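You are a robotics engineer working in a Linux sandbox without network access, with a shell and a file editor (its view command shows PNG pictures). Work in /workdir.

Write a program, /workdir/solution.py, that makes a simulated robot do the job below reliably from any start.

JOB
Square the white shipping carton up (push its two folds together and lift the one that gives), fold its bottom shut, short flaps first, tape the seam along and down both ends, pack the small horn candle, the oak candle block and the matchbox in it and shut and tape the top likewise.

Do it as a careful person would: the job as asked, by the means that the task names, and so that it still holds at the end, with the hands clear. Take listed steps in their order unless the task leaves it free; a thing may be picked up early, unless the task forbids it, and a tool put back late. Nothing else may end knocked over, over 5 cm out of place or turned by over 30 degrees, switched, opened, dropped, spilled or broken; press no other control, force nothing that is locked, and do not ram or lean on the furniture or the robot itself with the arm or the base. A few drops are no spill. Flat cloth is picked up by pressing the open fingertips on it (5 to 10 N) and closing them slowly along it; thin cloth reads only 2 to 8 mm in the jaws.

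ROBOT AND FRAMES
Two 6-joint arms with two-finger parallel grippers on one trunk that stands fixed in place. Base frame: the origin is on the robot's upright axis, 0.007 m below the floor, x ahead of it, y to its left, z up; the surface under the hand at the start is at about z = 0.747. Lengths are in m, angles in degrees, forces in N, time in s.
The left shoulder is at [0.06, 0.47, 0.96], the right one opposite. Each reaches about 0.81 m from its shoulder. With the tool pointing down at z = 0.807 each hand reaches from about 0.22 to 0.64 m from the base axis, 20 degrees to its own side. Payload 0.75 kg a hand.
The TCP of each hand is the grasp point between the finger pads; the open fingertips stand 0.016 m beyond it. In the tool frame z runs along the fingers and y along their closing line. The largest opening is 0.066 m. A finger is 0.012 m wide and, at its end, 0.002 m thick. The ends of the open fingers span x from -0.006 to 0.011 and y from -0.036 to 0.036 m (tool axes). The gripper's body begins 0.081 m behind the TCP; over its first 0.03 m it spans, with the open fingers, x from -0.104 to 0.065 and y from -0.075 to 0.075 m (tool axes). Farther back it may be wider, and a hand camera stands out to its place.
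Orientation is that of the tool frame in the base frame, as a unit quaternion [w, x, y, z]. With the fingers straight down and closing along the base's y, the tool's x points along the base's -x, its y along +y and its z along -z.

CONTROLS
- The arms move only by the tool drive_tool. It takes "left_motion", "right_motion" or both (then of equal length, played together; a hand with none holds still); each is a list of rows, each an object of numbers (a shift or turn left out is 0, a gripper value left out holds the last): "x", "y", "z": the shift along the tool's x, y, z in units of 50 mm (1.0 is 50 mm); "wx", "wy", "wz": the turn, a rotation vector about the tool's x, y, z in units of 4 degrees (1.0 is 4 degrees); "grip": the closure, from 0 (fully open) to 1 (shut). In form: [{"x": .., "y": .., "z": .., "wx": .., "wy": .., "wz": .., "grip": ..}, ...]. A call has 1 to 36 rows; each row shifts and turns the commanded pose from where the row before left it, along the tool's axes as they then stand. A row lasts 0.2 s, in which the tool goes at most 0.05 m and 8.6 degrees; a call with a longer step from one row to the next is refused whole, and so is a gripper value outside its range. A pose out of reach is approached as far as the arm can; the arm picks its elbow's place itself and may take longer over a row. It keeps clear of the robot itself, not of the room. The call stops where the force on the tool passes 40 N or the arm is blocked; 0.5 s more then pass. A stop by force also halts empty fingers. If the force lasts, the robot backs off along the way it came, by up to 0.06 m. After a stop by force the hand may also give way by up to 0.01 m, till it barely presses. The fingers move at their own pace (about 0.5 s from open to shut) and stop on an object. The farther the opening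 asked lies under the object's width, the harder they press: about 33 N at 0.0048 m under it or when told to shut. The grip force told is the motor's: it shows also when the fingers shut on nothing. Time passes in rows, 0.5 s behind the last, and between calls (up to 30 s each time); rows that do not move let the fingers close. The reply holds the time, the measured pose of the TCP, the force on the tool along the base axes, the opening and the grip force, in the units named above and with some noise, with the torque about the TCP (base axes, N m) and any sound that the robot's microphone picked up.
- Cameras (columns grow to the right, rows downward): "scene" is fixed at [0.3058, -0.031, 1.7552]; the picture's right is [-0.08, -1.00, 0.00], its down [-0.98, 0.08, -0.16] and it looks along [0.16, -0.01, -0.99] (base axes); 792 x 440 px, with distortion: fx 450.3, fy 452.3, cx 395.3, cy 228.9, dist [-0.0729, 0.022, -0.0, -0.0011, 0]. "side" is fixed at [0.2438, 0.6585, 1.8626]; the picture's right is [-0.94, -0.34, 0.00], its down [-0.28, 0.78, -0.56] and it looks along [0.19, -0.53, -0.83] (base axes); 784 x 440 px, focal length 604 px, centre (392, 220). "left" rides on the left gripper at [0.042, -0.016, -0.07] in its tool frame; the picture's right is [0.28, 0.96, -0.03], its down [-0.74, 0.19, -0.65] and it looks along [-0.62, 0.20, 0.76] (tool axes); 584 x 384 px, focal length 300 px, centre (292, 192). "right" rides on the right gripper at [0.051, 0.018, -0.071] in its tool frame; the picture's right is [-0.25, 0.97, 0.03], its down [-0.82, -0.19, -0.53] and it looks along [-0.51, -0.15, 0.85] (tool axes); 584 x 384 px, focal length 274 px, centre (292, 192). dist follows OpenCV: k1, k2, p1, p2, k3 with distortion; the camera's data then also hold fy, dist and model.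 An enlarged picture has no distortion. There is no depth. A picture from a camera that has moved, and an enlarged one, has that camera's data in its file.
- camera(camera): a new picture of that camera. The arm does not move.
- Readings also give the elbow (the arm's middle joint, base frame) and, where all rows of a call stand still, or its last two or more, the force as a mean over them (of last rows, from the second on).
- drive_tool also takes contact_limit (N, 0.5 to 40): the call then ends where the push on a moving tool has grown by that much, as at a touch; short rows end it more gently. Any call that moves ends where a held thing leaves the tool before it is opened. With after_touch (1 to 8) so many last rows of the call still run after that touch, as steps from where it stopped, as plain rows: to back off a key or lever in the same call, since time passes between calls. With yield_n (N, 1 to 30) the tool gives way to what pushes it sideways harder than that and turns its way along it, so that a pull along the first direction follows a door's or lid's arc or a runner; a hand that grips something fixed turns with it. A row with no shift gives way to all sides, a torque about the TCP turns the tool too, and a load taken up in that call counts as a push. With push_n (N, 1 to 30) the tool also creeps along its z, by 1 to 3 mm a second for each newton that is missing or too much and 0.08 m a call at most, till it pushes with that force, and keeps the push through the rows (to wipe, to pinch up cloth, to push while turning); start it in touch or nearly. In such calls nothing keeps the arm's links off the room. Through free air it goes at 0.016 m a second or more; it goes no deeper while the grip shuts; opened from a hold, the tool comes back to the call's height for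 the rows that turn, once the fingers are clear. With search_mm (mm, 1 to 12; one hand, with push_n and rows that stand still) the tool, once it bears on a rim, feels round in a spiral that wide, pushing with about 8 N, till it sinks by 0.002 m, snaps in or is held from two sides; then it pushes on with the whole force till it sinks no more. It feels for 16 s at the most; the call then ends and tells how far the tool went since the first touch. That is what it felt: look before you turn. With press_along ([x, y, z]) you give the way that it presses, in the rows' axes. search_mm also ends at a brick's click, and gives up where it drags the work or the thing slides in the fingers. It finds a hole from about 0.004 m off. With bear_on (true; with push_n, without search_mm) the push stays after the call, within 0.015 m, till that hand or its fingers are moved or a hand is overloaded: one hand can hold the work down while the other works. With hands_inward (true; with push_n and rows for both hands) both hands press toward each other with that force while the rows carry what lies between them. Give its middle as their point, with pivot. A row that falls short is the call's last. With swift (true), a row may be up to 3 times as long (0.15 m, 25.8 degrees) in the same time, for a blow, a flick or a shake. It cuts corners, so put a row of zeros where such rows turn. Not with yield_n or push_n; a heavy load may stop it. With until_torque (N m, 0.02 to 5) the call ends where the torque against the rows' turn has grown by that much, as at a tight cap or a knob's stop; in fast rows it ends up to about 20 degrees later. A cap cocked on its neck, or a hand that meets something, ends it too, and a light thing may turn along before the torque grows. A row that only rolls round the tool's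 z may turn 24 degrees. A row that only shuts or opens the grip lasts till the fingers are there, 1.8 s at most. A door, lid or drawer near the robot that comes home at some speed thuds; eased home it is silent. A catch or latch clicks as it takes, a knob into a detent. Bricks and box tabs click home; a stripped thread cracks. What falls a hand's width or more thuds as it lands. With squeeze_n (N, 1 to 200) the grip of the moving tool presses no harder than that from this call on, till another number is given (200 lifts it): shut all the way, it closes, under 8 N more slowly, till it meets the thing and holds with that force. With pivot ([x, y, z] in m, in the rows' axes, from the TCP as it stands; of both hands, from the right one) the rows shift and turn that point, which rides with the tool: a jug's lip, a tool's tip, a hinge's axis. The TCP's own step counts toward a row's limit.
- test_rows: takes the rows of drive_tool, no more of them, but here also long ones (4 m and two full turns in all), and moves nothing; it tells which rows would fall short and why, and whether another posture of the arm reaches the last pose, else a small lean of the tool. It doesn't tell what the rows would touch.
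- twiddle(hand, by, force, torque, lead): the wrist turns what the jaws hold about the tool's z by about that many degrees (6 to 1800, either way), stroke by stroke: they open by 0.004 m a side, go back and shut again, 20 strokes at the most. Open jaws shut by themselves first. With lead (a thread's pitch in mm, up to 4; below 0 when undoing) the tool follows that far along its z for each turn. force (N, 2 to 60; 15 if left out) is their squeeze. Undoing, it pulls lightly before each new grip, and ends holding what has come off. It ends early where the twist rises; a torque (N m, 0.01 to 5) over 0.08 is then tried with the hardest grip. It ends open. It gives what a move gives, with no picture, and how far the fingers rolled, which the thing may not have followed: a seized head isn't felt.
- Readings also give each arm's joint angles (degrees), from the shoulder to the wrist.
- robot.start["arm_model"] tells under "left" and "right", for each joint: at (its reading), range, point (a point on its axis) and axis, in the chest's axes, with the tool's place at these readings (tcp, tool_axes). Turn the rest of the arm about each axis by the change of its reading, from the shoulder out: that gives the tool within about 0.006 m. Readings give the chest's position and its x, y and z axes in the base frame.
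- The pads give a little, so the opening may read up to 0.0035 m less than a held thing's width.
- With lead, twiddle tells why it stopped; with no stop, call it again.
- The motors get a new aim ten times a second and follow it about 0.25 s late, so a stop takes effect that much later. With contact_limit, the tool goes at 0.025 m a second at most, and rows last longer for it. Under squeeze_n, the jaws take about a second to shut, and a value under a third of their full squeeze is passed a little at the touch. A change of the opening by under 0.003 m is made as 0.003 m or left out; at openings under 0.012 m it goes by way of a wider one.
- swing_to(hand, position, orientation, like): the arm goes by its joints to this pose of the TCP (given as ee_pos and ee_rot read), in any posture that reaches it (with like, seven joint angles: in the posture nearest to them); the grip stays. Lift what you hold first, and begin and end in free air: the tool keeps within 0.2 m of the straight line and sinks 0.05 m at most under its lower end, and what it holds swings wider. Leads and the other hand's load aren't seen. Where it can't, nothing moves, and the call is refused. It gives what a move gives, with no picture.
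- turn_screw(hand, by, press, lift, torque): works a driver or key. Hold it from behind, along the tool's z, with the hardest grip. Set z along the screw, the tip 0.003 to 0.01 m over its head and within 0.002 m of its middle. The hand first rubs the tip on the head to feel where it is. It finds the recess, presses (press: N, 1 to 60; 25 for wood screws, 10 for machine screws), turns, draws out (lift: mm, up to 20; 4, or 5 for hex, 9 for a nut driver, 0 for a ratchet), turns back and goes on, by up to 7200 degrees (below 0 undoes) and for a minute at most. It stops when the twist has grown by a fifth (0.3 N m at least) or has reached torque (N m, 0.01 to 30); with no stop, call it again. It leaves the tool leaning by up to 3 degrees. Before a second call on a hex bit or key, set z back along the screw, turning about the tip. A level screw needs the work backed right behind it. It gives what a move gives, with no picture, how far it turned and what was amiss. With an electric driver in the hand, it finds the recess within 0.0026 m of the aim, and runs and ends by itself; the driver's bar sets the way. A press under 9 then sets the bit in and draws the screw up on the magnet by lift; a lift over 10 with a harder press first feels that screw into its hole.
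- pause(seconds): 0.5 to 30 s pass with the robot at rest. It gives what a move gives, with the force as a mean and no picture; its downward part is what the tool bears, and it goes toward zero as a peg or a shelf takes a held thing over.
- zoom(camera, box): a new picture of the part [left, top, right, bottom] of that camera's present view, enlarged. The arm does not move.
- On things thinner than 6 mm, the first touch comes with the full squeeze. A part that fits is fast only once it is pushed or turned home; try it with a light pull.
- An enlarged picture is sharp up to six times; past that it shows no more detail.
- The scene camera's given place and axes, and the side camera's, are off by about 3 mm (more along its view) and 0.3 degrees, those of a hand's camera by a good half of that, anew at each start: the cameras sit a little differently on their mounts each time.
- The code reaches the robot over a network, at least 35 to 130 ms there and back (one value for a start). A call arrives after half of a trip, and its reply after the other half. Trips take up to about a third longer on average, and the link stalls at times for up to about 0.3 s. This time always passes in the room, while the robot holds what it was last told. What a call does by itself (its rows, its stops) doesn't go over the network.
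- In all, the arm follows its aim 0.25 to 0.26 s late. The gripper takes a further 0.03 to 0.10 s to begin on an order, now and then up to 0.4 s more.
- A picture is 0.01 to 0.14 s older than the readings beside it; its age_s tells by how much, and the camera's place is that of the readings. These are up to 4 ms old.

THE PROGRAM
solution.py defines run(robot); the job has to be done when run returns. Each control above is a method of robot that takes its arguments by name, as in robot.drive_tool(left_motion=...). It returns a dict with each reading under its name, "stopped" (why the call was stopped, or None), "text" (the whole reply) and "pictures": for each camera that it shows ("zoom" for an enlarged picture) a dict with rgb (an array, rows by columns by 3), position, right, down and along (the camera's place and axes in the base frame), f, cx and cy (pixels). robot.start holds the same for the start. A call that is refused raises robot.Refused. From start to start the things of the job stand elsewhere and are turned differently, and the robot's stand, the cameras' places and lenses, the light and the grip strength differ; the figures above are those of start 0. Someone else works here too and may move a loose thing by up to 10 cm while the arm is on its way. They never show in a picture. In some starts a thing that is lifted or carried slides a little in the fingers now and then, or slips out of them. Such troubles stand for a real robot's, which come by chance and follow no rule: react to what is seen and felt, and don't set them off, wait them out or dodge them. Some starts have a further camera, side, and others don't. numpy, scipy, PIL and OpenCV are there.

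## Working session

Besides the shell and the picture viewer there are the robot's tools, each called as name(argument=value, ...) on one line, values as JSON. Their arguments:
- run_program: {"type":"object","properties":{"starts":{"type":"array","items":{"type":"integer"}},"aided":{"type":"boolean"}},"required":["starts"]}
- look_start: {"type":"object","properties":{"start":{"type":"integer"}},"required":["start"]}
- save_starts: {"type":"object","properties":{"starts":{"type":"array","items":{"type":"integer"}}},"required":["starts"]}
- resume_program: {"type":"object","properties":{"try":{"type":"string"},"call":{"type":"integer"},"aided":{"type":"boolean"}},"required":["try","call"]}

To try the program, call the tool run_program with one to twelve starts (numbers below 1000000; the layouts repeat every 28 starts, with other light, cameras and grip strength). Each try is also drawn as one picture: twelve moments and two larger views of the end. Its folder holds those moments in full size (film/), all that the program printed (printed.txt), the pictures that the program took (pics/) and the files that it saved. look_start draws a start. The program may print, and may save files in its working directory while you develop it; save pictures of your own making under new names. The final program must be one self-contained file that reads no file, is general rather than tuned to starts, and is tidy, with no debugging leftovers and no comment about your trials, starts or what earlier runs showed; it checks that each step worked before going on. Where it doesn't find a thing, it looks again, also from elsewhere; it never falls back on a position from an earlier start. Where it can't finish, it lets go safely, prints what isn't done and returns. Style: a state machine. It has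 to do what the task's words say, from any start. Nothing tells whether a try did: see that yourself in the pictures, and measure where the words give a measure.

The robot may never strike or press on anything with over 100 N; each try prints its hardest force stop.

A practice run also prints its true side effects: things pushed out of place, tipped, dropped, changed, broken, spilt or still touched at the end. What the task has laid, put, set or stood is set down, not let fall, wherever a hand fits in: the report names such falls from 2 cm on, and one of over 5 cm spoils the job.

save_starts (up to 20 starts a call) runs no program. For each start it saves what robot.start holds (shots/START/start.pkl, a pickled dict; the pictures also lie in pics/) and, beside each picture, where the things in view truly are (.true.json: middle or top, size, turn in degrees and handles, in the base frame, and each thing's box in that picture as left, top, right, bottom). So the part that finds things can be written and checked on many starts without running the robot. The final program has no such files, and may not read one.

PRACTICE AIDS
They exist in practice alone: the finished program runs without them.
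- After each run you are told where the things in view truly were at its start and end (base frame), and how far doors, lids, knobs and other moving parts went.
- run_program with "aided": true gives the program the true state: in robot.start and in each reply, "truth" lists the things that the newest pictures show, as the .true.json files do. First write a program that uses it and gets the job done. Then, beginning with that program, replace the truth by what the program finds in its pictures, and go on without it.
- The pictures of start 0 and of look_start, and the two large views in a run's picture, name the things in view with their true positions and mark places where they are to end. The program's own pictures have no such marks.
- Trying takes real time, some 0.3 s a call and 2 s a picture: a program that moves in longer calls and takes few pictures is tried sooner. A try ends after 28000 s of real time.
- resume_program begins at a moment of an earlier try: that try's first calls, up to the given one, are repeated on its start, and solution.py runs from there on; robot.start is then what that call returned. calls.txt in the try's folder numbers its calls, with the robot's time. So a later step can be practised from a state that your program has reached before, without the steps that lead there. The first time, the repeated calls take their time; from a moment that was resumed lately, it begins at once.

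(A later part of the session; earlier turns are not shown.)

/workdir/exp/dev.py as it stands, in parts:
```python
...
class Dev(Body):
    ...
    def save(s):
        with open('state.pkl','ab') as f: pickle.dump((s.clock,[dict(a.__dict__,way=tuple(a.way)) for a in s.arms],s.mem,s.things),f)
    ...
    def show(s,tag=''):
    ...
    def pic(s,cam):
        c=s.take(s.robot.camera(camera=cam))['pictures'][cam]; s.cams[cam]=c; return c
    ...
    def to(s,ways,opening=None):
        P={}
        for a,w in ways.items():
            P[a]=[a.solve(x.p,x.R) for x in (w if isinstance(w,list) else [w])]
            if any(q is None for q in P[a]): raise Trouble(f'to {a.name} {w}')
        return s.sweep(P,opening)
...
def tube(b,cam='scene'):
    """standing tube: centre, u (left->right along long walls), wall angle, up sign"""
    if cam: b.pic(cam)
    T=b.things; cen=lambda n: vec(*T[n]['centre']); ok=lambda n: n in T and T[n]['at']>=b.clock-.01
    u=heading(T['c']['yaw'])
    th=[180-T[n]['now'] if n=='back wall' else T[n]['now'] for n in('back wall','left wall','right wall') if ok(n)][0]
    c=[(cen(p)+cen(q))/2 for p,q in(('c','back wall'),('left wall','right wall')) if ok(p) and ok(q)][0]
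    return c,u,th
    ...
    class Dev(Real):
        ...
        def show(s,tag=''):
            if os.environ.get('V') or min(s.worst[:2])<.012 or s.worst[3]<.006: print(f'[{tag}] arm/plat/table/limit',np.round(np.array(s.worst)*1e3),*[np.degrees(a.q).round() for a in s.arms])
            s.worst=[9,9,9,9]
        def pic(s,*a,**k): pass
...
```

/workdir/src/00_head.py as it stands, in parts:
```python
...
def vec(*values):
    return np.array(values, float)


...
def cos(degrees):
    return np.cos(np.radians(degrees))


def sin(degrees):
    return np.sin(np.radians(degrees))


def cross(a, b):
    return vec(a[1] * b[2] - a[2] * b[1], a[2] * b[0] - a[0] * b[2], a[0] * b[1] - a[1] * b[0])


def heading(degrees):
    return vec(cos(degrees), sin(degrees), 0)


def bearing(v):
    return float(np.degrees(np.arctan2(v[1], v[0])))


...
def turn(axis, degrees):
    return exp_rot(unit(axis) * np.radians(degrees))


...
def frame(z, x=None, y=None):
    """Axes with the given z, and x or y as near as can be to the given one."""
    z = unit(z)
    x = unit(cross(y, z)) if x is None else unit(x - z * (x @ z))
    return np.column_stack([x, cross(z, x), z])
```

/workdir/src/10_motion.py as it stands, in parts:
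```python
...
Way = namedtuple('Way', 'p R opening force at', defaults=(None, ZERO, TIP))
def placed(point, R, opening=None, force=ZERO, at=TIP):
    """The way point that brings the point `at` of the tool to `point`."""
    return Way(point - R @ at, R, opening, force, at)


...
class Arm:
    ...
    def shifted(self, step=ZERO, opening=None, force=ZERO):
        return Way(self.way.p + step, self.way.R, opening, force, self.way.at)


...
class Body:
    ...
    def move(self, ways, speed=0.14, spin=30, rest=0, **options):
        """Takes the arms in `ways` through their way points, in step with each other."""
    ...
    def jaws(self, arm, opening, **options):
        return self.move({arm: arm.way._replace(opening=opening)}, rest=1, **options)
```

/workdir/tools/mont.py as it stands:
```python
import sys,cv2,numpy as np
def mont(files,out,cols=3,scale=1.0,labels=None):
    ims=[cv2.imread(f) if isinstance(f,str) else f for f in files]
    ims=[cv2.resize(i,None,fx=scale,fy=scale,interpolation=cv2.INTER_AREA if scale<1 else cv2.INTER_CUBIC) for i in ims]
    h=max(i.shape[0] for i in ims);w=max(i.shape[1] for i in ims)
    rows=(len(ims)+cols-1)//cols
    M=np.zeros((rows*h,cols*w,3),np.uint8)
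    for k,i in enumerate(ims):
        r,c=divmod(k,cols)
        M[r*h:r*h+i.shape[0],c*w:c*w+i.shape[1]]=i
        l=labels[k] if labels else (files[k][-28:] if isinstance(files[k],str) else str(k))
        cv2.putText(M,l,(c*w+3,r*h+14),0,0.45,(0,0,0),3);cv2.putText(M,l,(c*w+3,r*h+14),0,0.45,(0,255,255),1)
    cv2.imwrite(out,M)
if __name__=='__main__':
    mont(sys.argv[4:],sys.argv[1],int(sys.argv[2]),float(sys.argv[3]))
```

```bash
cd /workdir && cat src/00_head.py src/10_motion.py
```

```text
"""Sets a shipping carton up, tapes its bottom, packs it and tapes its top."""
import itertools
from collections import namedtuple

import cv2
import numpy as np
from scipy.ndimage import map_coordinates
from scipy.optimize import least_squares
from scipy.spatial.transform import Rotation

X, Y, Z = np.eye(3)
ZERO = np.zeros(3)


class Trouble(Exception):
    """A step did not work."""


# ---------------------------------------------------------------- geometry

def vec(*values):
    return np.array(values, float)


def norm(v):
    return float(np.sqrt(np.dot(v, v)))


def unit(v):
    return v / norm(v)


def cos(degrees):
    return np.cos(np.radians(degrees))


def sin(degrees):
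    return np.sin(np.radians(degrees))


def cross(a, b):
    return vec(a[1] * b[2] - a[2] * b[1], a[2] * b[0] - a[0] * b[2], a[0] * b[1] - a[1] * b[0])


def heading(degrees):
    return vec(cos(degrees), sin(degrees), 0)


def bearing(v):
    return float(np.degrees(np.arctan2(v[1], v[0])))


def wrap(degrees, period=360):
    return (degrees + period / 2) % period - period / 2


def exp_rot(v):
    return cv2.Rodrigues(np.asarray(v, float))[0]


def log_rot(R):
    return Rotation.from_matrix(R).as_rotvec()


def turn(axis, degrees):
    return exp_rot(unit(axis) * np.radians(degrees))


def angle_between(R1, R2):
    return float(np.degrees(np.arccos(np.clip((np.sum(R1 * R2) - 1) / 2, -1, 1))))


def frame(z, x=None, y=None):
    """Axes with the given z, and x or y as near as can be to the given one."""
    z = unit(z)
    x = unit(cross(y, z)) if x is None else unit(x - z * (x @ z))
    return np.column_stack([x, cross(z, x), z])


# ---------------------------------------------------------------- the arms

UPPER_ARM, FOREARM, HAND_LENGTH, ELBOW_CRANK = 0.3059, 0.3, 0.1997, np.radians(11.25)
JOINT_LIMITS = np.radians([[-170, 170], [-100, 67], [22, 174], [-170, 170], [-101, 122], [-171, 171]])
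STIFFNESS = vec(82, 230, 280, 60, 120, 33)                     # N m per radian
SAG = np.radians([0, 0.15, 0.19, 0.8, 0.45, 1.0])              # per N m of the arm's weight
DEAD_BAND = np.radians([0.23, 0.03, 0.24, 0.12, 0.07, 0.26])   # what friction holds back
LOAD_BAND = np.radians([0, 0.092, 0.05, 0.04, 0.04, 0.1])      # and per N m on the joint
TIP = vec(0, 0, 0.016)

# A pose of the TCP, with the jaws' opening and the force to press with at the point `at`.
Way = namedtuple('Way', 'p R opening force at', defaults=(None, ZERO, TIP))


def placed(point, R, opening=None, force=ZERO, at=TIP):
    """The way point that brings the point `at` of the tool to `point`."""
    return Way(point - R @ at, R, opening, force, at)


def rot_y(a):
    c, s = np.cos(a), np.sin(a)
    return np.array([[c, 0, s], [0, 1, 0], [-s, 0, c]])


def rot_z(a):
    c, s = np.cos(a), np.sin(a)
    return np.array([[c, -s, 0], [s, c, 0], [0, 0, 1]])


def hand_balls(opening):
    """Balls (x, y, z, radius in the tool frame) that fill the gripper."""
    finger = [(5, 1, 12, 5), (4, 4, 1, 8), (-4, 7, -14, 9), (8, 7, -14, 9), (-12, 10, -30, 11), (9, 10, -30, 11),
              (-19, 12, -45, 12), (15, 12, -45, 12), (-12, 14, -62, 12), (8, 14, -62, 12)]
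    balls = [(x, side * (y + 500 * opening), z, r) for x, y, z, r in finger for side in (-1, 1)]
    balls += [(x, y, -85, 15) for x in (-12, 4) for y in (-63, -42, 42, 63)]
    balls += [(x, y, -85, 15) for x in (-22, 15) for y in (-20, 0, 20)]
    balls += [(x, y, z, 18) for x, z in ((-78, -118), (-97, -110)) for y in (-11, 11)]
    balls += [(-55, 0, -120, 15), (53, -16, -80, 14), (53, 16, -80, 14), (-10, 0, -115, 32), (0, 0, -155, 36),
              (0, 0, -200, 40)]
    return np.array(balls) / 1000


class Arm:
    """Kinematics of one arm, as its motors read it and as the cameras find it."""

    def __init__(self, name):
        self.name = name
        self.sign = -1 if name == 'left' else 1
        self.shoulder = vec(0.06, -0.47 * self.sign, 0.96)
        self.offsets = np.zeros(6)
        self.shift = np.zeros(3)
        self.lean = turn(Y, 0.5)
        self.bias = np.zeros(6)
        self.direction = np.zeros(6)
        self.load = None
        self.held = np.zeros((0, 4))
        self.read = self.q = self.command = self.way = None
        self.width = self.squeeze = 0.0
        self.force = self.torque = ZERO

    def chain(self, q):
        """TCP, tool axes, joint points and joint axes of the ideal arm."""
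        s = self.sign
        base = rot_z(s * q[0])
        elbow = self.shoulder + base @ rot_y(q[1] + ELBOW_CRANK)[:, 2] * UPPER_ARM
        fore = base @ rot_y(q[1] + q[2])
        wrist = elbow + fore[:, 2] * FOREARM
        rolled = fore @ rot_z(s * q[3])
        R = rolled @ rot_y(q[4]) @ rot_z(s * q[5])
        points = np.array([self.shoulder, self.shoulder, elbow, wrist, wrist, wrist])
        axes = np.array([Z * s, base[:, 1], base[:, 1], fore[:, 2] * s, rolled[:, 1], R[:, 2] * s])
        return wrist + R[:, 2] * HAND_LENGTH, R, points, axes

    def true_pose(self, q):
        p, R = self.chain(q + self.offsets)[:2]
        return self.shoulder + self.shift + self.lean @ (p - self.shoulder), self.lean @ R

    def pose(self):
        return self.true_pose(self.read)

    def point(self, at=TIP):
        p, R = self.pose()
        return p + R @ at

    def solve(self, p, R, near=None):
        """Joint readings for a true pose, or None where it is out of reach."""
        s = self.sign
        R = self.lean.T @ R
        w = self.lean.T @ (p - self.shoulder - self.shift) - R[:, 2] * HAND_LENGTH
        d = norm(w)
        if not 0.1 < d < UPPER_ARM + FOREARM:
            return None
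        waist = np.arctan2(w[1], w[0])
        lift = (np.arctan2(np.hypot(w[0], w[1]), w[2]) - ELBOW_CRANK
                - np.arccos((UPPER_ARM ** 2 + d * d - FOREARM ** 2) / (2 * UPPER_ARM * d)))
        bend = np.pi + ELBOW_CRANK - np.arccos(
            (UPPER_ARM ** 2 + FOREARM ** 2 - d * d) / (2 * UPPER_ARM * FOREARM))
        M = (rot_z(waist) @ rot_y(lift + bend)).T @ R
        roll, spin = np.arctan2(M[1, 2], M[0, 2]), np.arctan2(M[2, 1], -M[2, 0])
        pitch = np.arccos(np.clip(M[2, 2], -1, 1))
        both = [vec(s * waist, lift, bend, s * roll, pitch, s * spin),
                vec(s * waist, lift, bend, s * (roll - np.pi * np.sign(roll)), -pitch,
                    s * (spin - np.pi * np.sign(spin)))]
        if near is None:
            q = both[int(abs(roll) > np.radians(125))]
        else:
            q = min(both, key=lambda c: abs(c[3] - near[3]) + abs(c[4] - near[4]))
        q = q - self.offsets
        return q if np.all(q > JOINT_LIMITS[:, 0]) and np.all(q < JOINT_LIMITS[:, 1]) else None

    def balls(self, q, opening=None):
        """Balls that fill the arm, and last what it holds, in the base frame."""
        p, R, points, _ = self.chain(q + self.offsets)
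        local = np.vstack([hand_balls(self.width if opening is None else opening), self.held])
        t = np.linspace(0.15, 1, 7)[:, None]
        links = np.vstack([points[0] * (1 - t) + points[2] * t, points[3] * (1 - t) + points[2] * t])
        centres = (np.vstack([links, p + local[:, :3] @ R.T]) - self.shoulder) @ self.lean.T
        return centres + self.shoulder + self.shift, np.r_[np.full(14, 0.04), local[:, 3]]

    def give(self, q, force, at):
        """How far the soft joints lag behind their command under weight and force."""
        p, R, points, axes = self.chain(q)

        def torque(point, f):
            return np.sum(axes * np.cross(point - points, f), axis=1)

        elbow, wrist = points[2], points[3]
        weight = (torque(self.shoulder * 0.35 + elbow * 0.65, -7.85 * Z) * vec(1, 1, 0, 0, 0, 0)
                  + torque(elbow * 0.4 + wrist * 0.6, -6.87 * Z) * vec(1, 1, 1, 0, 0, 0)
                  + torque(wrist + R @ vec(-0.01, 0, 0.085), -7.85 * Z))
        outer = torque(p + R @ at, -force)
        if self.load is not None:
            outer += torque(p + R @ self.load[1], -Z * self.load[0])
        friction = (DEAD_BAND + LOAD_BAND * np.abs(weight + outer)) * self.direction
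        return SAG * weight + outer / STIFFNESS - friction

    def aim(self, q, force, at):
        """The pose to command so that the joints come to rest at q."""
        self.direction = np.clip(self.direction + (q - self.q) / np.radians(0.12), -1, 1)
        self.q = q
        return self.chain(q - self.give(q, force, at) - self.bias)[:2]

    def take(self, reply):
        self.read = np.radians(np.delete(reply[self.name + '_joint angles'], 2))
        w, x, y, z = reply[self.name + '_ee_rot']
        self.read_pose = vec(*reply[self.name + '_ee_pos']), Rotation.from_quat([x, y, z, w]).as_matrix()
        p, R, points, axes = self.chain(self.read)
        jacobian = np.cross(axes, p - points).T
        self.read = self.read + jacobian.T @ np.linalg.solve(
            jacobian @ jacobian.T + 0.01 * np.eye(3), self.read_pose[0] - p)
        self.width = reply[self.name + '_width']
        self.squeeze = reply[self.name + '_gripper_force']
        self.force = vec(*reply[self.name + '_ft_force'])
        self.torque = vec(*reply[self.name + '_ft_torque'])

    def stand(self):
        """Plan on from where the arm really is."""
        self.q = self.read
        self.way = Way(*self.pose())

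    def shifted(self, step=ZERO, opening=None, force=ZERO):
        return Way(self.way.p + step, self.way.R, opening, force, self.way.at)


def blend(a, b, t):
    """The way point at the fraction t from a to b; b's point `at` goes straight."""
    R = a.R @ exp_rot(log_rot(a.R.T @ b.R) * t)
    point = (a.p + a.R @ b.at) * (1 - t) + (b.p + b.R @ b.at) * t
    return placed(point, R, b.opening, a.force * (1 - t) + b.force * t, b.at)


def closure(opening):
    return float(np.clip(1 - opening / 0.066, 0, 1))


class Body:
    """Turns way points into rows and plays them."""

    def __init__(self, robot):
        self.robot = robot
        self.left, self.right = self.arms = Arm('left'), Arm('right')
        self.take(robot.start if 'left_ee_pos' in robot.start else robot.pause(seconds=0.5))
        for arm in self.arms:
            arm.stand()

    def take(self, reply):
        self.reply = reply
        if 'left_ee_pos' in reply:
            for arm in self.arms:
                arm.take(reply)
        return reply

    def anchor(self, arm):
        """Gives the arm a commanded pose that is known exactly."""
        arm.stand()
        p, R = arm.aim(arm.q, ZERO, TIP)
        x, y, z, w = Rotation.from_matrix(R).as_quat()
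        self.take(self.robot.swing_to(
            hand=arm.name, position=p.tolist(), orientation=[float(v) for v in (w, x, y, z)],
            like=np.insert(np.degrees(arm.read), 2, 0).tolist()))
        arm.command = p, R

    def move(self, ways, speed=0.14, spin=30, rest=0, **options):
        """Takes the arms in `ways` through their way points, in step with each other."""
        ways = {arm: w if isinstance(w, list) else [w] for arm, w in ways.items()}
        steps = {arm: [(arm.q, arm.way)] for arm in ways}
        for i in range(max(map(len, ways.values()))):
            legs = {arm: (steps[arm][-1][1], w[min(i, len(w) - 1)]) for arm, w in ways.items()}
            seconds = max(max(norm(b.p - a.p) / speed, norm(b.p - a.p + (b.R - a.R) @ b.at) / speed,
                              angle_between(a.R, b.R) / spin, norm(b.force - a.force) / 20)
                          for a, b in legs.values())
            count = max(1, int(np.ceil(seconds / 0.2 - 0.05)))
            for arm, (a, b) in legs.items():
                for k in range(count):
                    way = blend(a, b, (k + 1) / count)
                    q = arm.solve(way.p, way.R, steps[arm][-1][0])
                    if q is None or np.abs(q - steps[arm][-1][0]).max() > 1.6:
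                        raise Trouble('the %s hand cannot reach %s' % (arm.name, np.round(way.p, 3)))
                    steps[arm].append((q, way))
        return self.play({arm: s[1:] + s[-1:] * rest for arm, s in steps.items()}, **options)

    def sweep(self, paths, opening=None):
        """Takes the arms in `paths` through lists of joint postures."""
        steps = {}
        for arm, path in paths.items():
            steps[arm], last = [], arm.true_pose(arm.q)
            for a, b in zip([arm.q] + path, path):
                count = int(np.degrees(np.abs(b - a).max()) * 2) + 1
                for k in range(1, count + 1):
                    q = a + (b - a) * k / count
                    p, R = arm.true_pose(q)
                    before = steps[arm][-1][0] if steps[arm] else arm.q
                    if (k == count or norm(p - last[0]) > 0.03 or angle_between(R, last[1]) > 6.3
                            or np.abs(q - before).max() > np.radians(9)):
                        steps[arm].append((q, Way(p, R, opening)))
                        last = p, R
        count = max(map(len, steps.values()))
        return self.play({arm: s + s[-1:] * (count - len(s)) for arm, s in steps.items()})

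    def play(self, steps, **options):
        """Plays (posture, way point) steps; False if the robot stopped on the way."""
        rows = {arm: [] for arm in steps}
        for i in range(len(next(iter(steps.values())))):
            aims = {arm: arm.aim(s[i][0], s[i][1].force, s[i][1].at) for arm, s in steps.items()}
            parts = 1 + int(max(max(norm(p - arm.command[0]) / 0.049, angle_between(R, arm.command[1]) / 8.5)
                                for arm, (p, R) in aims.items()))
            for arm, (p, R) in aims.items():
                p0, R0 = arm.command
                spin = log_rot(R0.T @ R) / parts
                arm.command, arm.way = (p, R), steps[arm][i][1]
                for k in range(parts):
                    shift = (R0 @ exp_rot(spin * k)).T @ (p - p0) / parts
                    values = np.r_[shift / 0.05, np.degrees(spin) / 4].tolist()
                    row = dict(zip(('x', 'y', 'z', 'wx', 'wy', 'wz'), values))
                    if arm.way.opening is not None:
                        row['grip'] = closure(arm.way.opening)
                    rows[arm].append(row)
        total = len(next(iter(rows.values())))
        for first in range(0, total, 36):
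            motions = {arm.name + '_motion': r[first:first + 36] for arm, r in rows.items()}
            reply = self.take(self.robot.drive_tool(**motions, **options))
            if reply['stopped'] or 'out of reach' in reply['text']:
                self.stopped = reply['stopped'] or 'out of reach'
                for arm in self.arms:
                    self.anchor(arm)
                return False
        return True

    def settle(self, *arms, within=0.0015):
        """Takes out what the free arms still lie off their way points."""
        for _ in range(2):
            off = [arm for arm in arms if norm(arm.point(arm.way.at) - arm.way.p - arm.way.R @ arm.way.at) > within]
            if not off:
                return
            for arm in off:
                error = np.clip(arm.read - arm.q, -0.02, 0.02)
                arm.bias = np.clip(arm.bias + 0.8 * error, -0.02, 0.02)
            self.move({arm: arm.way for arm in off})

    def jaws(self, arm, opening, **options):
        return self.move({arm: arm.way._replace(opening=opening)}, rest=1, **options)
```

```bash
cd /workdir && cat exp/dev.py; echo -----; cat exp/g7.py; echo ------; cat exp/g8.py; echo -----; cat tools/x.sh tools/last.sh
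```

```text
import pickle, json, builtins, glob, copy, time
np.set_printoptions(precision=4, suppress=True, linewidth=220)
def print(*a):
    with open('log.txt','a') as f: builtins.print(*a,file=f)
CAL={16:dict(left=([-.9,-.2,-.6,2.5,-.2,-1.9],[-3.1,2.2,.1],[-.1,.5]),right=([-.4,-.8,.6,1,-.3,-.4],[2.4,-.1,1.3],[.1,.5])),
     11:dict(left=([.4,-.3,0,-1.4,.1,.3],[.2,-.3,.6],[.2,.3]),right=([.4,-.6,0,-1.3,-.6,-.3],[-1.6,1.5,.6],[-.2,.7]))}
def loadall(f):
    o=[]
    with open(f,'rb') as f:
        while 1:
            try: o.append(pickle.load(f))
            except EOFError: return o
class Dev(Body):
    def __init__(s,robot,layout=None,resume=None):
        s.things={}; s.cams={}; s.clock=0; s.mem={}
        Body.__init__(s,robot)
        if resume:
            L=[e for f in glob.glob(f'/workdir/runs/{resume}*/state.pkl') for e in loadall(f) if e[0]<=s.clock+.05]
            for a,d in zip(s.arms,L[-1][1]): a.__dict__.update(d); a.way=Way(*a.way); a.take(s.reply)
            s.mem=L[-1][2]; s.things=L[-1][3]; s.pic('scene'); s.save()
        else:
            for a in s.arms:
                if layout is not None:
                    o,t,r=CAL[layout][a.name]; a.offsets=np.radians(o); a.shift=vec(*t)/1e3; a.lean=exp_rot(np.radians([*r,0]))
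                s.anchor(a)
    def take(s,r):
        for t in r.get('truth') or []: s.things[t['name'].replace('white shipping carton','').strip() or 'c']=dict(t,at=r.get('clock',s.clock))
        s.clock=r.get('clock',s.clock)
        if r.get('stopped'): print('STOPPED',s.clock,r['stopped'])
        ex=[l for l in r['text'].split('\n') if not l.startswith(('left_','right_','chest','clock','stop','taken')) and 'joints allow' not in l and 'cx and cy' not in l]
        if ex: print('  !',s.clock,' | '.join(ex))
        return Body.take(s,r)
    def save(s):
        with open('state.pkl','ab') as f: pickle.dump((s.clock,[dict(a.__dict__,way=tuple(a.way)) for a in s.arms],s.mem,s.things),f)
    def play(s,steps,**o):
        r=Body.play(s,steps,**o); s.save(); return r
    def show(s,tag=''):
        o=f"[{tag}] t={s.clock}"
        for a in s.arms:
            p,R=a.pose()
            o+=f" {a.name[0].upper()} e={np.round((p-a.way.p)*1e3).astype(int)} r={angle_between(R,a.way.R):.1f} F={np.round(a.force).astype(int)} w={a.width*1e3:.0f}"
        c=s.things.get('c'); o+=f" | c={c['centre']} {c['yaw']:.0f} {c['tilt']} "
        for n,t in sorted(s.things.items()):
            if 'now' in t and n not in('back wall',) and not(n=='right wall' and s.things.get('left wall',t)['at']>=t['at'] and 'left wall' in s.things) and abs(t['now'])>.9: o+=''.join(w[0] for w in n.split())+f"={t['now']:.0f}"+('?' if t['at']<s.clock else '')+' '
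        print(o)
    def pic(s,cam):
        c=s.take(s.robot.camera(camera=cam))['pictures'][cam]; s.cams[cam]=c; return c
    def zoom(s,cam,p,half=0.25):
        if cam not in s.cams or cam in('left','right'): s.cams[cam]=s.robot.start['pictures'][cam] if cam in s.robot.start.get('pictures',{}) and cam in('scene','side') else s.pic(cam)
        c=s.cams[cam]; d=p-c['position']; z=d@c['along']; u=c['cx']+c['f']*(d@c['right'])/z; v=c['cy']+c['f']*(d@c['down'])/z
        H,Wd=c['rgb'].shape[:2]; w=min(half*c['f']/z,Wd/2); h=min(w*H/Wd,H/2)
        u=np.clip(u,w,Wd-w); v=np.clip(v,h,H-h)
        return s.take(s.robot.zoom(camera=cam,box=[int(u-w),int(v-h),int(u+w),int(v+h)]))['pictures']['zoom']
    def wait(s,t): s.take(s.robot.pause(seconds=t))
    def to(s,ways,opening=None):
        P={}
        for a,w in ways.items():
            P[a]=[a.solve(x.p,x.R) for x in (w if isinstance(w,list) else [w])]
            if any(q is None for q in P[a]): raise Trouble(f'to {a.name} {w}')
        return s.sweep(P,opening)
    def cframe(s):
        """hinge A mid point (table level), u, a ; carton lying on its front wall"""
        c=s.things['c']; u=heading(c['yaw']); return vec(*c['centre'])-Z*.002-u*.11,u,cross(Z,u)
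def run(robot):
    import traceback
    try: main(robot)
    except Exception: print(traceback.format_exc()[-900:])
M=vec(.004,0,0)
def tube(b,cam='scene'):
    """standing tube: centre, u (left->right along long walls), wall angle, up sign"""
    if cam: b.pic(cam)
    T=b.things; cen=lambda n: vec(*T[n]['centre']); ok=lambda n: n in T and T[n]['at']>=b.clock-.01
    u=heading(T['c']['yaw'])
    th=[180-T[n]['now'] if n=='back wall' else T[n]['now'] for n in('back wall','left wall','right wall') if ok(n)][0]
    c=[(cen(p)+cen(q))/2 for p,q in(('c','back wall'),('left wall','right wall')) if ok(p) and ok(q)][0]
    return c,u,th
def gunframe(b,cam='scene'):
    if cam: b.pic(cam)
    g=b.things['red tape gun']; G=vec(*g['centre']); e1=heading(g['yaw']); return G,e1,cross(e1,Z)
def gs(b):
    g=b.things['red tape gun']; return f"gun {g['centre']} yaw {g['yaw']} tilt {g['tilt']} h {g['handles'][0]}"+('' if g['at']>=b.clock else ' OLD')

def gap(A,B): return (np.linalg.norm(A[0][:,None]-B[0][None],axis=2)-A[1][:,None]-B[1][None]).min()
def platgap(A):
    d=A[0][7:][:,[0,2]]-[.168,.828]; return (np.linalg.norm(np.maximum(d,0),axis=1)+np.minimum(d.max(1),0)-A[1][7:]).min()
import os
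if os.environ.get('DRY'):
    print=builtins.print; Real=Dev
    class Dev(Real):
        def __init__(s,robot,layout=None,resume=None):
            s.left,s.right=s.arms=Arm('left'),Arm('right'); s.worst=[9,9,9,9]
            L=[e for f in glob.glob(f'/workdir/runs/{resume or "025"}*/state.pkl') for e in loadall(f) if e[0]<=float(os.environ['DRY'])]
            for a,d in zip(s.arms,L[-1][1]): a.__dict__.update(d); a.way=Way(*a.way)
            s.mem=L[-1][2]; s.things=L[-1][3]; s.clock=-1; s.reply={'text':''}
            s.things.setdefault('red tape gun',dict(centre=[.469,-.413,.777],yaw=24.,tilt=0,handles=[[0,0,0]],at=0))
        def play(s,steps,**o):
            for i in range(len(next(iter(steps.values())))):
                for a,st in steps.items():
                    a.q,a.way=st[i]; a.read=a.q
                    if a.way.opening is not None: a.width=a.way.opening
                B=[a.balls(a.q) for a in s.arms]
                s.worst=np.minimum(s.worst,[gap(*B),min(map(platgap,B)),min((c[:,2]-r).min() for c,r in B)-.747,min(np.degrees(np.minimum(a.q-JOINT_LIMITS[:,0],JOINT_LIMITS[:,1]-a.q)).min() for a in steps)/1e3])
            return True
        def show(s,tag=''):
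            if os.environ.get('V') or min(s.worst[:2])<.012 or s.worst[3]<.006: print(f'[{tag}] arm/plat/table/limit',np.round(np.array(s.worst)*1e3),*[np.degrees(a.q).round() for a in s.arms])
            s.worst=[9,9,9,9]
        def pic(s,*a,**k): pass
        zoom=wait=settle=save=pic

ROL=vec(-.1795,-.034,.011)
def gunballs():
    g=[(x,17,0,17) for x in range(-140,-20,24)]+[(35+29*cos(t),-10+29*sin(t),0,27) for t in range(0,360,45)]+[(141.5,51,z,12) for z in(-14,0,14)]+[(118,32,z,14) for z in(-12,12)]+[(92,30,0,25),(55,45,0,20)]
    return np.array([(4-(a+42),17-b,11-c,r) for a,b,c,r in g])/1e3
def roller(b):
    """true roller centre (base), and in the tool frame, from truth"""
    g=b.things['red tape gun']; G=vec(*g['centre']); d=unit(vec(*g['handles'][0])-G); p,R=b.right.pose(); n=unit(-R[:,2]+d*(d@R[:,2]))
    if b.clock<0: return p+R@ROL,ROL
    k=unit(vec(-94.2,17.2)); m=cross(d,n); e1=d*k[0]-m*k[1]; r=G+e1*.1415+cross(e1,n)*.051
    return r,R.T@(r-p)
-----
def main(robot):
    b=Dev(robot,resume='035'); L,Rr=b.arms; T=vec(.004,0,.016); L.bias*=0; Rr.bias*=0
    G,e1=vec(.469,-.413,.777),heading(24); e2=cross(e1,Z); P=G-e1*.048+e2*.017-Z*.005; R=frame(-Z,x=-e1)
    b.move({Rr:placed(P+Z*.15,R,at=T),L:Way(vec(.45,.16,.95),frame(-Y-Z*.5,x=X))}); b.move({Rr:placed(P,R,at=T)},speed=.06); Rr.load=None; Rr.held=np.zeros((0,4)); b.jaws(Rr,.05); b.move({Rr:Rr.shifted(Z*.15)})
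    c,u,th=tube(b); print(gs(b)); a=cross(Z,u); C=c-Z*.028; TC=vec(.005,0,.016)
    def ways(f,up=0,out=0,F=0):
        W={}; Q=turn(a,-f)
        for h in b.arms:
            o=-a*h.sign; R=frame(-o*cos(30*cos(f))-Q@Z*sin(30*cos(f)),x=Q@Z)
            W[h]=placed(C+o*(.079+.006*abs(sin(30*cos(f)))+out)+Z*up,R,.066,at=TC,force=-o*F)
        return W
    def seq(ws): return {h:[w[h] for w in ws] for h in b.arms}
    b.to(ways(0,.08,.05),.066); b.show('to'); b.move(ways(0,0,.015)); b.settle(L,Rr); b.move(seq([ways(0),ways(0,F=8)]),speed=.04); b.pic('scene'); b.show('clamp')
    b.move(ways(0,.09,F=8),speed=.08); b.pic('scene'); b.show('up')
    b.move(seq([ways(f,.09,F=8) for f in range(15,91,15)])); b.zoom('scene',c,.3); b.show('90')
    b.move(seq([ways(f,.09,F=8) for f in range(105,181,15)])); b.pic('scene'); b.show('180')
    b.move(ways(180,-.02,F=8),speed=.08); b.zoom('scene',c,.3); b.show('down')
    b.move(seq([ways(180,-.02),ways(180,-.01,.03),ways(180,.12,.04)]))
    c,u,th=tube(b); b.show('free')
    if b.clock<0: c=c-Z*.074
    if u[0]<0: u=-u
    a=cross(Z,u)
    def ways(f,r=.055,up=0,F=0):
        W={}
        for h in b.arms:
            o=-a*h.sign; H=c+o*.075+Z*.0505; d=Z*cos(f)-o*sin(f); n=o*cos(f)+Z*sin(f)
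            W[h]=placed(H+d*.076+Z*up,frame(-Z*cos(22)-o*sin(22),x=-o),.06,at=vec(-.012,0,-.008),force=n*F)
        return W
    b.to(ways(0,up=.07),.06); b.move(seq([ways(10,up=.04),ways(10)])); b.pic('scene'); b.show('in')
    for f in(-10,-20,-35): b.move(seq([ways(f+8,F=4),ways(f,F=4)]),speed=.05); b.pic('scene'); b.show(f'f{f}')
    b.move(seq([ways(-5),ways(-5,up=.06)])); b.move({h:h.shifted(-a*h.sign*.1) for h in b.arms}); b.zoom('scene',c,.3); b.show('end')
------
def main(robot):
    b=Dev(robot,resume='036'); L,Rr=b.arms; T=vec(.004,0,.016)
    c,u,th=tube(b); a=cross(Z,u); C=c-Z*.028; TC=vec(.005,0,.016)
    def ways(f,up=0,out=0,F=0):
        W={}; Q=turn(a,-f)
        for h in b.arms:
            o=-a*h.sign; R=frame(-o*cos(30*cos(f))-Q@Z*sin(30*cos(f)),x=Q@Z)
            W[h]=placed(C+o*(.079+.006*abs(sin(30*cos(f)))+out)+Z*up,R,.066,at=TC,force=-o*F)
        return W
    def seq(ws): return {h:[w[h] for w in ws] for h in b.arms}
    F=8; z0=c[2]; up=0
    while F<22:
        for k in range(2):
            up+=.006; b.move(ways(0,up,F=F),speed=.02); b.pic('scene'); b.show(f'F{F} up{up:.3f}'); print('   T',L.torque,Rr.torque)
        b.wait(2); b.pic('scene'); b.show('wait')
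        if b.things['c']['centre'][2]>z0+.006 or b.clock<0: break
        up=0; b.move(ways(0,up,F=F),speed=.02); b.show('down'); print('   T',L.torque,Rr.torque); F+=4; b.move(ways(0,up,F=F))
    else: return
    F+=3; b.move(ways(0,up,F=F))
    b.move(ways(0,.09,F=F),speed=.08); b.pic('scene'); b.show('up')
    if b.clock>0 and b.things['c']['centre'][2]<z0+.07: return
    b.move(seq([ways(f,.09,F=F) for f in range(15,91,15)])); b.zoom('scene',c,.3); b.show('90')
    b.move(seq([ways(f,.09,F=F) for f in range(105,181,15)])); b.pic('scene'); b.show('180')
    if b.clock>0 and b.things['c']['centre'][2]<z0+.01: return
    b.move(ways(180,-.02,F=F),speed=.08); b.zoom('scene',c,.3); b.show('down')
    b.move(seq([ways(180,-.02),ways(180,-.01,.03),ways(180,.12,.04)]))
    c,u,th=tube(b); b.show('free')
    if b.clock<0: c=c-Z*.074
    if u[0]<0: u=-u
    a=cross(Z,u)
    def ways(f,r=.055,up=0,F=0):
        W={}
        for h in b.arms:
            o=-a*h.sign; H=c+o*.075+Z*.0505; d=Z*cos(f)-o*sin(f); n=o*cos(f)+Z*sin(f)
            W[h]=placed(H+d*.076+Z*up,frame(-Z*cos(22)-o*sin(22),x=-o),.06,at=vec(-.012,0,-.008),force=n*F)
        return W
    b.to(ways(0,up=.07),.06); b.move(seq([ways(10,up=.04),ways(10)])); b.pic('scene'); b.show('in')
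    for f in(-10,-20,-35): b.move(seq([ways(f+8,F=4),ways(f,F=4)]),speed=.05); b.pic('scene'); b.show(f'f{f}')
    b.move(seq([ways(-5),ways(-5,up=.06)])); b.move({h:h.shifted(-a*h.sign*.1) for h in b.arms}); b.zoom('scene',c,.3); b.show('end')
-----
#!/bin/bash
# x.sh exp/fN.py [robot time of the resumed state]: build solution.py and dry-run it (prints only tight clearances; V=1 all)
cd /workdir; cat src/00_head.py src/10_motion.py exp/dev.py $1 > solution.py; cd /tmp; DRY=${2:-99999} python3 -c "
import runpy; runpy.run_path('/workdir/solution.py')['run'](None)" | tail -${N:-25} | cut -c1-200
#!/bin/bash
# montage of the last N program pictures in a run: last.sh [cols] [scale] [N] [run]
cd /workdir; R=${4:-$(ls -d runs/* | tail -1)}; F=$(ls $R/pics/*.png | grep -v '/000_' | tail -${3:-6}); echo $R $(echo $F | wc -w) pics
rm -f v/a.jpg; [ -n "$F" ] && python3 tools/mont.py v/a.jpg ${1:-3} ${2:-0.7} $F; cat $R/log.txt 2>/dev/null | cut -c1-240; tail -1 $R/calls.txt
```

```bash
cd /workdir && tools/last.sh 3 0.7 6 && ls runs/037_start72 runs/036_start72 && cat runs/036_start72/log.txt | cut -c1-220 && tail -22 runs/036_start72/calls.txt
```

```text
runs/037_start72 6 pics
[F8 up0.006] t=540.3 L e=[ 0 -1 -1] r=0.3 F=[ 1  8 -6] w=66 R e=[0 2 1] r=0.3 F=[ 3 -6 -6] w=66 | c=[0.409, -0.129, 0.874] 1 90 bbf=88 fbf=88 ftf=2? lbf=90 ltf=-1 lw=87 rbf=90 
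   T [-0.15  0.    0.15] [-0.04 -0.06 -0.22]
[F8 up0.012] t=541.4 L e=[ 0 -1 -1] r=0.3 F=[-1  8 -6] w=66 R e=[1 2 1] r=0.1 F=[ 5 -6 -7] w=66 | c=[0.409, -0.129, 0.874] 1 90 bbf=88 fbf=88 ftf=2? lbf=90 ltf=-1 lw=87 rbf=90 
   T [-0.17  0.02  0.08] [ 0.04 -0.11 -0.24]
[wait] t=544.0 L e=[ 0 -1 -1] r=0.3 F=[ 0  8 -6] w=66 R e=[1 2 2] r=0.2 F=[ 7 -5 -7] w=66 | c=[0.409, -0.129, 0.874] 1 90 bbf=88 fbf=88 ftf=2? lbf=90 ltf=-1 lw=87 rbf=90 
[down] t=545.2 L e=[1 0 1] r=0.3 F=[-8 13  5] w=66 R e=[1 2 4] r=0.2 F=[ -1 -10   4] w=66 | c=[0.409, -0.129, 0.874] 1 90 bbf=88 fbf=88 ftf=2? lbf=90 ltf=-1 lw=87 rbf=90 
   T [ 0.15 -0.03  0.27] [0.09 0.12 0.07]
[F12 up0.006] t=547.0 L e=[ 0 -1  1] r=0.2 F=[-2 13 -7] w=66 R e=[2 2 4] r=0.3 F=[  6 -10  -6] w=66 | c=[0.409, -0.129, 0.874] 1 90 bbf=88 fbf=88 ftf=2? lbf=90 ltf=-1 lw=87 rbf=90 
   T [-0.16  0.03 -0.02] [-0.05 -0.15 -0.13]
[F12 up0.012] t=548.0 L e=[ 1 -1  2] r=0.4 F=[ 2 10 -8] w=66 R e=[2 2 3] r=0.4 F=[ 6 -8 -6] w=66 | c=[0.409, -0.129, 0.874] 1 90 bbf=88 fbf=88 ftf=2? lbf=90 ltf=-1 lw=87 rbf=90 
   T [-0.18  0.07 -0.04] [-0.08 -0.18 -0.16]
[wait] t=550.7 L e=[ 1 -1  2] r=0.3 F=[ 2 10 -7] w=66 R e=[2 2 3] r=0.3 F=[ 5 -9 -7] w=66 | c=[0.409, -0.129, 0.874] 1 90 bbf=88 fbf=88 ftf=2? lbf=90 ltf=-1 lw=87 rbf=90 
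[down] t=551.9 L e=[1 0 1] r=0.2 F=[-8 17  5] w=66 R e=[1 2 4] r=0.2 F=[ -1 -12   5] w=66 | c=[0.409, -0.129, 0.874] 1 90 bbf=88 fbf=88 ftf=2? lbf=90 ltf=-1 lw=87 rbf=90 
   T [-0.01  0.06 -0.16] [-0.24  0.    0.02]
[F16 up0.006] t=553.7 L e=[ 2 -1  3] r=0.5 F=[ 5 12 -8] w=66 R e=[0 2 1] r=0.3 F=[  3 -15  -7] w=66 | c=[0.409, -0.129, 0.874] 1 90 bbf=88 fbf=88 ftf=2? lbf=90 ltf=-1 lw=87 rbf=90 
   T [-0.16  0.05  0.07] [ 0.1  -0.05 -0.14]
[F16 up0.012] t=554.7 L e=[ 2 -1  1] r=0.4 F=[ 2 13 -6] w=66 R e=[2 2 3] r=0.6 F=[  8 -13  -7] w=66 | c=[0.409, -0.129, 0.874] 1 90 bbf=88 fbf=88 ftf=2? lbf=90 ltf=-1 lw=87 rbf=90 
   T [-0.1  -0.03  0.16] [ 0.01 -0.08 -0.19]
[wait] t=557.4 L e=[ 2 -1  2] r=0.5 F=[ 3 13 -8] w=66 R e=[2 2 3] r=0.6 F=[  7 -12  -7] w=66 | c=[0.409, -0.129, 0.874] 1 90 bbf=88 fbf=88 ftf=2? lbf=90 ltf=-1 lw=87 rbf=90 
[down] t=558.6 L e=[ 3 -1  3] r=0.4 F=[-5 19  5] w=66 R e=[1 2 4] r=0.3 F=[  0 -16   4] w=66 | c=[0.409, -0.129, 0.874] 1 90 bbf=88 fbf=88 ftf=2? lbf=90 ltf=-1 lw=87 rbf=90 
   T [ 0.16 -0.07 -0.07] [-0.23 -0.02  0.11]
[F20 up0.006] t=560.5 L e=[ 2 -1  1] r=0.2 F=[ 2 17 -6] w=66 R e=[-1  2  0] r=0.5 F=[  2 -18  -6] w=66 | c=[0.409, -0.13, 0.874] 1 90 bbf=88 fbf=88 ftf=2? lbf=90 ltf=-1 lw=87 rbf=90 
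   T [-0.22  0.11  0.13] [ 0.01 -0.11 -0.27]
[F20 up0.012] t=561.6 L e=[ 2 -1  0] r=0.2 F=[ 1 17 -8] w=66 R e=[0 1 0] r=0.4 F=[  3 -17  -7] w=66 | c=[0.409, -0.13, 0.874] 1 90 bbf=88 fbf=88 ftf=2? lbf=90 ltf=-1 lw=87 rbf=90 
   T [-0.12  0.01  0.23] [-0.02 -0.16 -0.28]
[wait] t=564.2 L e=[ 2 -1  0] r=0.2 F=[ 2 17 -7] w=66 R e=[0 1 0] r=0.4 F=[  4 -18  -6] w=66 | c=[0.409, -0.13, 0.874] 1 90 bbf=88 fbf=88 ftf=2? lbf=90 ltf=-1 lw=87 rbf=90 
[down] t=565.5 L e=[ 3 -1  2] r=0.5 F=[-4 22  4] w=66 R e=[0 2 4] r=0.0 F=[  0 -20   4] w=66 | c=[0.409, -0.129, 0.874] 1 90 bbf=88 fbf=88 ftf=2? lbf=90 ltf=-1 lw=87 rbf=90 
   T [ 0.22 -0.08  0.24] [0.03 0.11 0.02]
318 566.3 s drive_tool
runs/036_start72:
calls.txt
film
film.png
log.txt
pics
printed.txt
solution.py
state.pkl

runs/037_start72:
calls.txt
film
film.png
log.txt
pics
printed.txt
solution.py
state.pkl
gun [0.472, -0.414, 0.777] yaw 24.0 tilt 0 h [0.393, -0.468, 0.777]
[to] t=534.7 L e=[2 0 1] r=0.4 F=[ 7 -4 -2] w=66 R e=[-1 -1  0] r=0.2 F=[ 2 -1  3] w=66 | c=[0.41, -0.129, 0.874] 1 90 bbf=88 fbf=88 ftf=2? lbf=90 ltf=-1 lw=87 rbf=90 
[clamp] t=539.1 L e=[ 1 -1  0] r=0.2 F=[-7 13  4] w=66 R e=[-1  1  2] r=0.2 F=[ -6 -10   2] w=66 | c=[0.409, -0.129, 0.874] 1 90 bbf=88 fbf=88 ftf=2? lbf=90 ltf=-1 lw=87 rbf=90 
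[up] t=541.0 L e=[-13 -13   5] r=1.8 F=[-1  0 -6] w=66 R e=[-12  15   4] r=2.1 F=[ 0  1 -6] w=66 | c=[0.41, -0.128, 0.874] 1 90 bbf=88 fbf=88 ftf=2? lbf=90 ltf=-1 lw=87 rbf=90 
[90] t=545.4 L e=[ -8 -10  27] r=4.0 F=[-12  14  17] w=63 R e=[-2  5 24] r=3.2 F=[ -9 -11  21] w=63 | c=[0.458, -0.127, 0.874] 2 90 bbf=88 fbf=88 ftf=2? lbf=90 ltf=-1 lw=87 rbf=90 
[180] t=549.7 L e=[-13 -13   5] r=1.8 F=[ 9 -8 -3] w=66 R e=[-13  14   5] r=2.1 F=[ 9  4 -3] w=66 | c=[0.483, -0.125, 0.874] 1 90 bbf=88 fbf=88 ftf=2? lbf=90 ltf=-1 lw=87 rbf=90 
STOPPED 551.5 stopped in row 6 (right hand): the force on the tool passed its limit at 42 N (the readings are from after the stop); the commanded pose is now the measured one
[down] t=553.0 L e=[0 0 0] r=0.1 F=[-4  4  1] w=66 R e=[0 0 0] r=0.1 F=[-2 -2  1] w=66 | c=[0.483, -0.124, 0.874] 1 90 bbf=88 btf=2 fbf=88 ftf=2? lbf=90 ltf=-1 lw=87 rbf=90 
STOPPED 554.4 stopped in row 4 (right hand): the force on the tool passed its limit at 48 N (the readings are from after the stop); the commanded pose is now the measured one
[free] t=556.0 L e=[ 0 -1  2] r=0.4 F=[-2 -1 -5] w=66 R e=[0 0 1] r=0.5 F=[-1  0 -6] w=66 | c=[0.484, -0.123, 0.874] 0 90 bbf=88 btf=2 fbf=88 ftf=2? lbf=90 ltf=-1 lw=87 rbf=90 
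Traceback (most recent call last):
  File "solution.py", line 428, in run
    try: main(robot)
         ~~~~^^^^^^^
  File "solution.py", line 510, in main
    b.to(ways(0,up=.07),.06); b.move(seq([ways(10,up=.04),ways(10)])); b.pic('scene'); b.show('in')
    ~~~~^^^^^^^^^^^^^^^^^^^^
  File "solution.py", line 421, in to
    if any(q is None for q in P[a]): raise Trouble(f'to {a.name} {w}')
                                     ^^^^^^^^^^^^^^^^^^^^^^^^^^^^^^^^^
<run_path>.Trouble: to left Way(p=array([0.487 , 0.0149, 1.0676]), R=array([[ 0.    , -1.    , -0.    ],
       [-0.9272,  0.    , -0.3746],
       [ 0.3746,  0.    , -0.9272]]), opening=0.06, force=array([0., 0., 0.]), at=array([-0.012,  0.   , -0.008]))

277 530.3 s drive_tool
278 530.3 s camera
279 534.7 s drive_tool
280 536.2 s drive_tool
281 537.0 s drive_tool
282 537.7 s drive_tool
283 539.1 s drive_tool
284 539.2 s camera
285 541.0 s drive_tool
286 541.0 s camera
287 545.4 s drive_tool
288 545.5 s zoom
289 549.7 s drive_tool
290 549.7 s camera
291 551.5 s drive_tool
292 552.2 s swing_to
293 553.0 s swing_to
294 553.1 s zoom
295 554.4 s drive_tool
296 555.2 s swing_to
297 556.0 s swing_to
298 556.0 s camera
```

View /workdir/start0/pics/000_scene.png

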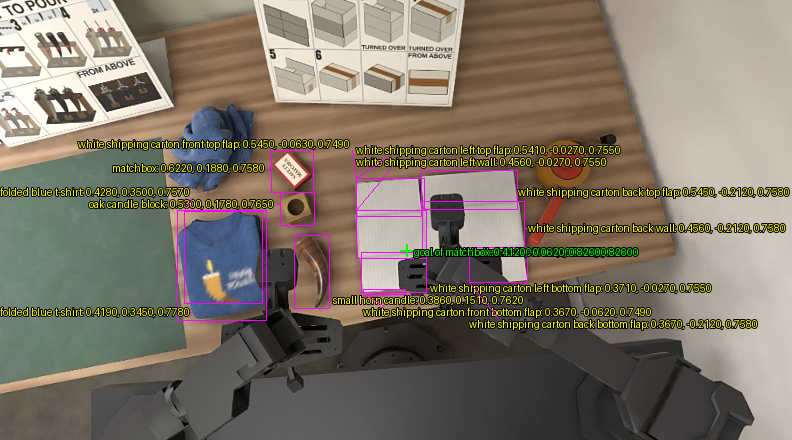

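```bash
cd /workdir
cat > exp/g9.py <<'E'
def main(robot):
    b=Dev(robot,resume='036'); L,Rr=b.arms
    c,u,th=tube(b); a=cross(Z,u); z0=c[2]-.127; base=c*vec(1,1,0)+Z*z0; T=vec(.003,0,.016)
    def hand(bear,pitch,roll): return frame(heading(bear)*cos(pitch)-Z*sin(pitch),x=-Z)@turn(Z,roll)
    fc=vec(*b.things['c']['centre']); side=fc-c; side*=np.sign(side@a); side[2]=0
    P=base+side-u*.085+Z*.022; R0=hand(bearing(u),30,0)
    RL=frame(-Z*cos(40)-a*sin(40),x=-Z); top=base+Z*.181+u*.02+a*.035; TL=vec(.011,0,.016)
    b.to({Rr:[placed(P-u*.06+Z*.12-a*.15,R0,at=T),placed(P-u*.05+Z*.06,R0,at=T)],L:placed(top+Z*.06,RL,at=TL)},.03); b.show('to')
    b.move({L:[placed(top,RL,.06,at=TL),placed(top,RL,.06,at=TL,force=-Z*14)],Rr:placed(P-u*.04+Z*.01,R0,.024,at=T)},speed=.06); b.pic('right'); b.show('pre')
    b.move({Rr:[placed(P-u*.028,R0,at=T),placed(P,R0,at=T,force=u*4)]},speed=.03); b.pic('right'); b.pic('scene'); b.show('in')
    b.jaws(Rr,0); b.move({Rr:Rr.shifted(),L:L.shifted()}); b.move({L:[L.shifted(Z*.04),Way(vec(.36,.24,1.0),RL)]}); b.pic('scene'); b.show('pinched')
    mid=R0.T@(base+Z*.09-P)+T
    E=vec(.385,-.01,z0); S=float(os.environ.get('S',1))
    b.move({Rr:Rr.shifted(Z*.05)},speed=.06); b.pic('scene'); b.show('lift')
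    for t in (.25,.5,.75,1):
        W=[placed((base*(1-s)+E*s)+Z*.17,hand(bearing(u)+90*min(1,s*1.5),30-40*s,S*180*s),at=mid) for s in(t-.125,t)]
        b.move({Rr:W},spin=25); b.pic('scene'); b.show(f'roll{t}')
    Pe=E+X*.077-Y*.085+Z*.161
    b.move({Rr:placed(Pe+Z*.06,hand(90,-10,180),at=T)},speed=.06); b.pic('scene'); b.show('touch')
    b.move({Rr:placed(Pe,hand(90,-10,180),at=T)},speed=.04); b.pic('scene'); b.show('down')
    b.mem['E']=E; b.save()
E
for S in 1 -1; do S=$S V=1 tools/x.sh exp/g9.py 530.4; done
```

```text
[to] arm/plat/table/limit [142.  -8.  73.  20.] [ 45.  34.  60.  28.  61. -52.] [ 87.  47.  83. -70.  69. 124.]
[pre] arm/plat/table/limit [128. -11.  23.  14.] [ 45.  36.  68.  32.  52. -59.] [ 86.  53.  81. -72.  67. 129.]
[in] arm/plat/table/limit [101.  -7.  13.  12.] [ 45.  36.  68.  32.  52. -59.] [ 81.  55.  79. -75.  63. 127.]
[pinched] arm/plat/table/limit [101.  -4.  13.  12.] [ 20.  -4. 116.  41.  61. -87.] [ 81.  55.  79. -75.  63. 127.]
[lift] arm/plat/table/limit [182.   5.  23.  13.] [ 20.  -4. 116.  41.  61. -87.] [ 81.  49.  80. -73.  65. 122.]
Traceback (most recent call last):
  File "/workdir/solution.py", line 428, in run
    try: main(robot)
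         ~~~~^^^^^^^
  File "/workdir/solution.py", line 498, in main
    b.move({Rr:W},spin=25); b.pic('scene'); b.show(f'roll{t}')
    ~~~~~~^^^^^^^^^^^^^^^^
  File "/workdir/solution.py", line 297, in move
    raise Trouble('the %s hand cannot reach %s' % (arm.name, np.round(way.p, 3)))
<run_path>.Trouble: the right hand cannot reach [0.292 0.03  0.914]

[to] arm/plat/table/limit [142.  -8.  73.  20.] [ 45.  34.  60.  28.  61. -52.] [ 87.  47.  83. -70.  69. 124.]
[pre] arm/plat/table/limit [128. -11.  23.  14.] [ 45.  36.  68.  32.  52. -59.] [ 86.  53.  81. -72.  67. 129.]
[in] arm/plat/table/limit [101.  -7.  13.  12.] [ 45.  36.  68.  32.  52. -59.] [ 81.  55.  79. -75.  63. 127.]
[pinched] arm/plat/table/limit [101.  -4.  13.  12.] [ 20.  -4. 116.  41.  61. -87.] [ 81.  55.  79. -75.  63. 127.]
[lift] arm/plat/table/limit [182.   5.  23.  13.] [ 20.  -4. 116.  41.  61. -87.] [ 81.  49.  80. -73.  65. 122.]
[roll0.25] arm/plat/table/limit [197.  19.  40.  20.] [ 20.  -4. 116.  41.  61. -87.] [  65.   34.  133. -147.   59.  127.]
Traceback (most recent call last):
  File "/workdir/solution.py", line 428, in run
    try: main(robot)
         ~~~~^^^^^^^
  File "/workdir/solution.py", line 498, in main
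    b.move({Rr:W},spin=25); b.pic('scene'); b.show(f'roll{t}')
    ~~~~~~^^^^^^^^^^^^^^^^
  File "/workdir/solution.py", line 297, in move
    raise Trouble('the %s hand cannot reach %s' % (arm.name, np.round(way.p, 3)))
<run_path>.Trouble: the right hand cannot reach [ 0.371 -0.127  0.82 ]
```

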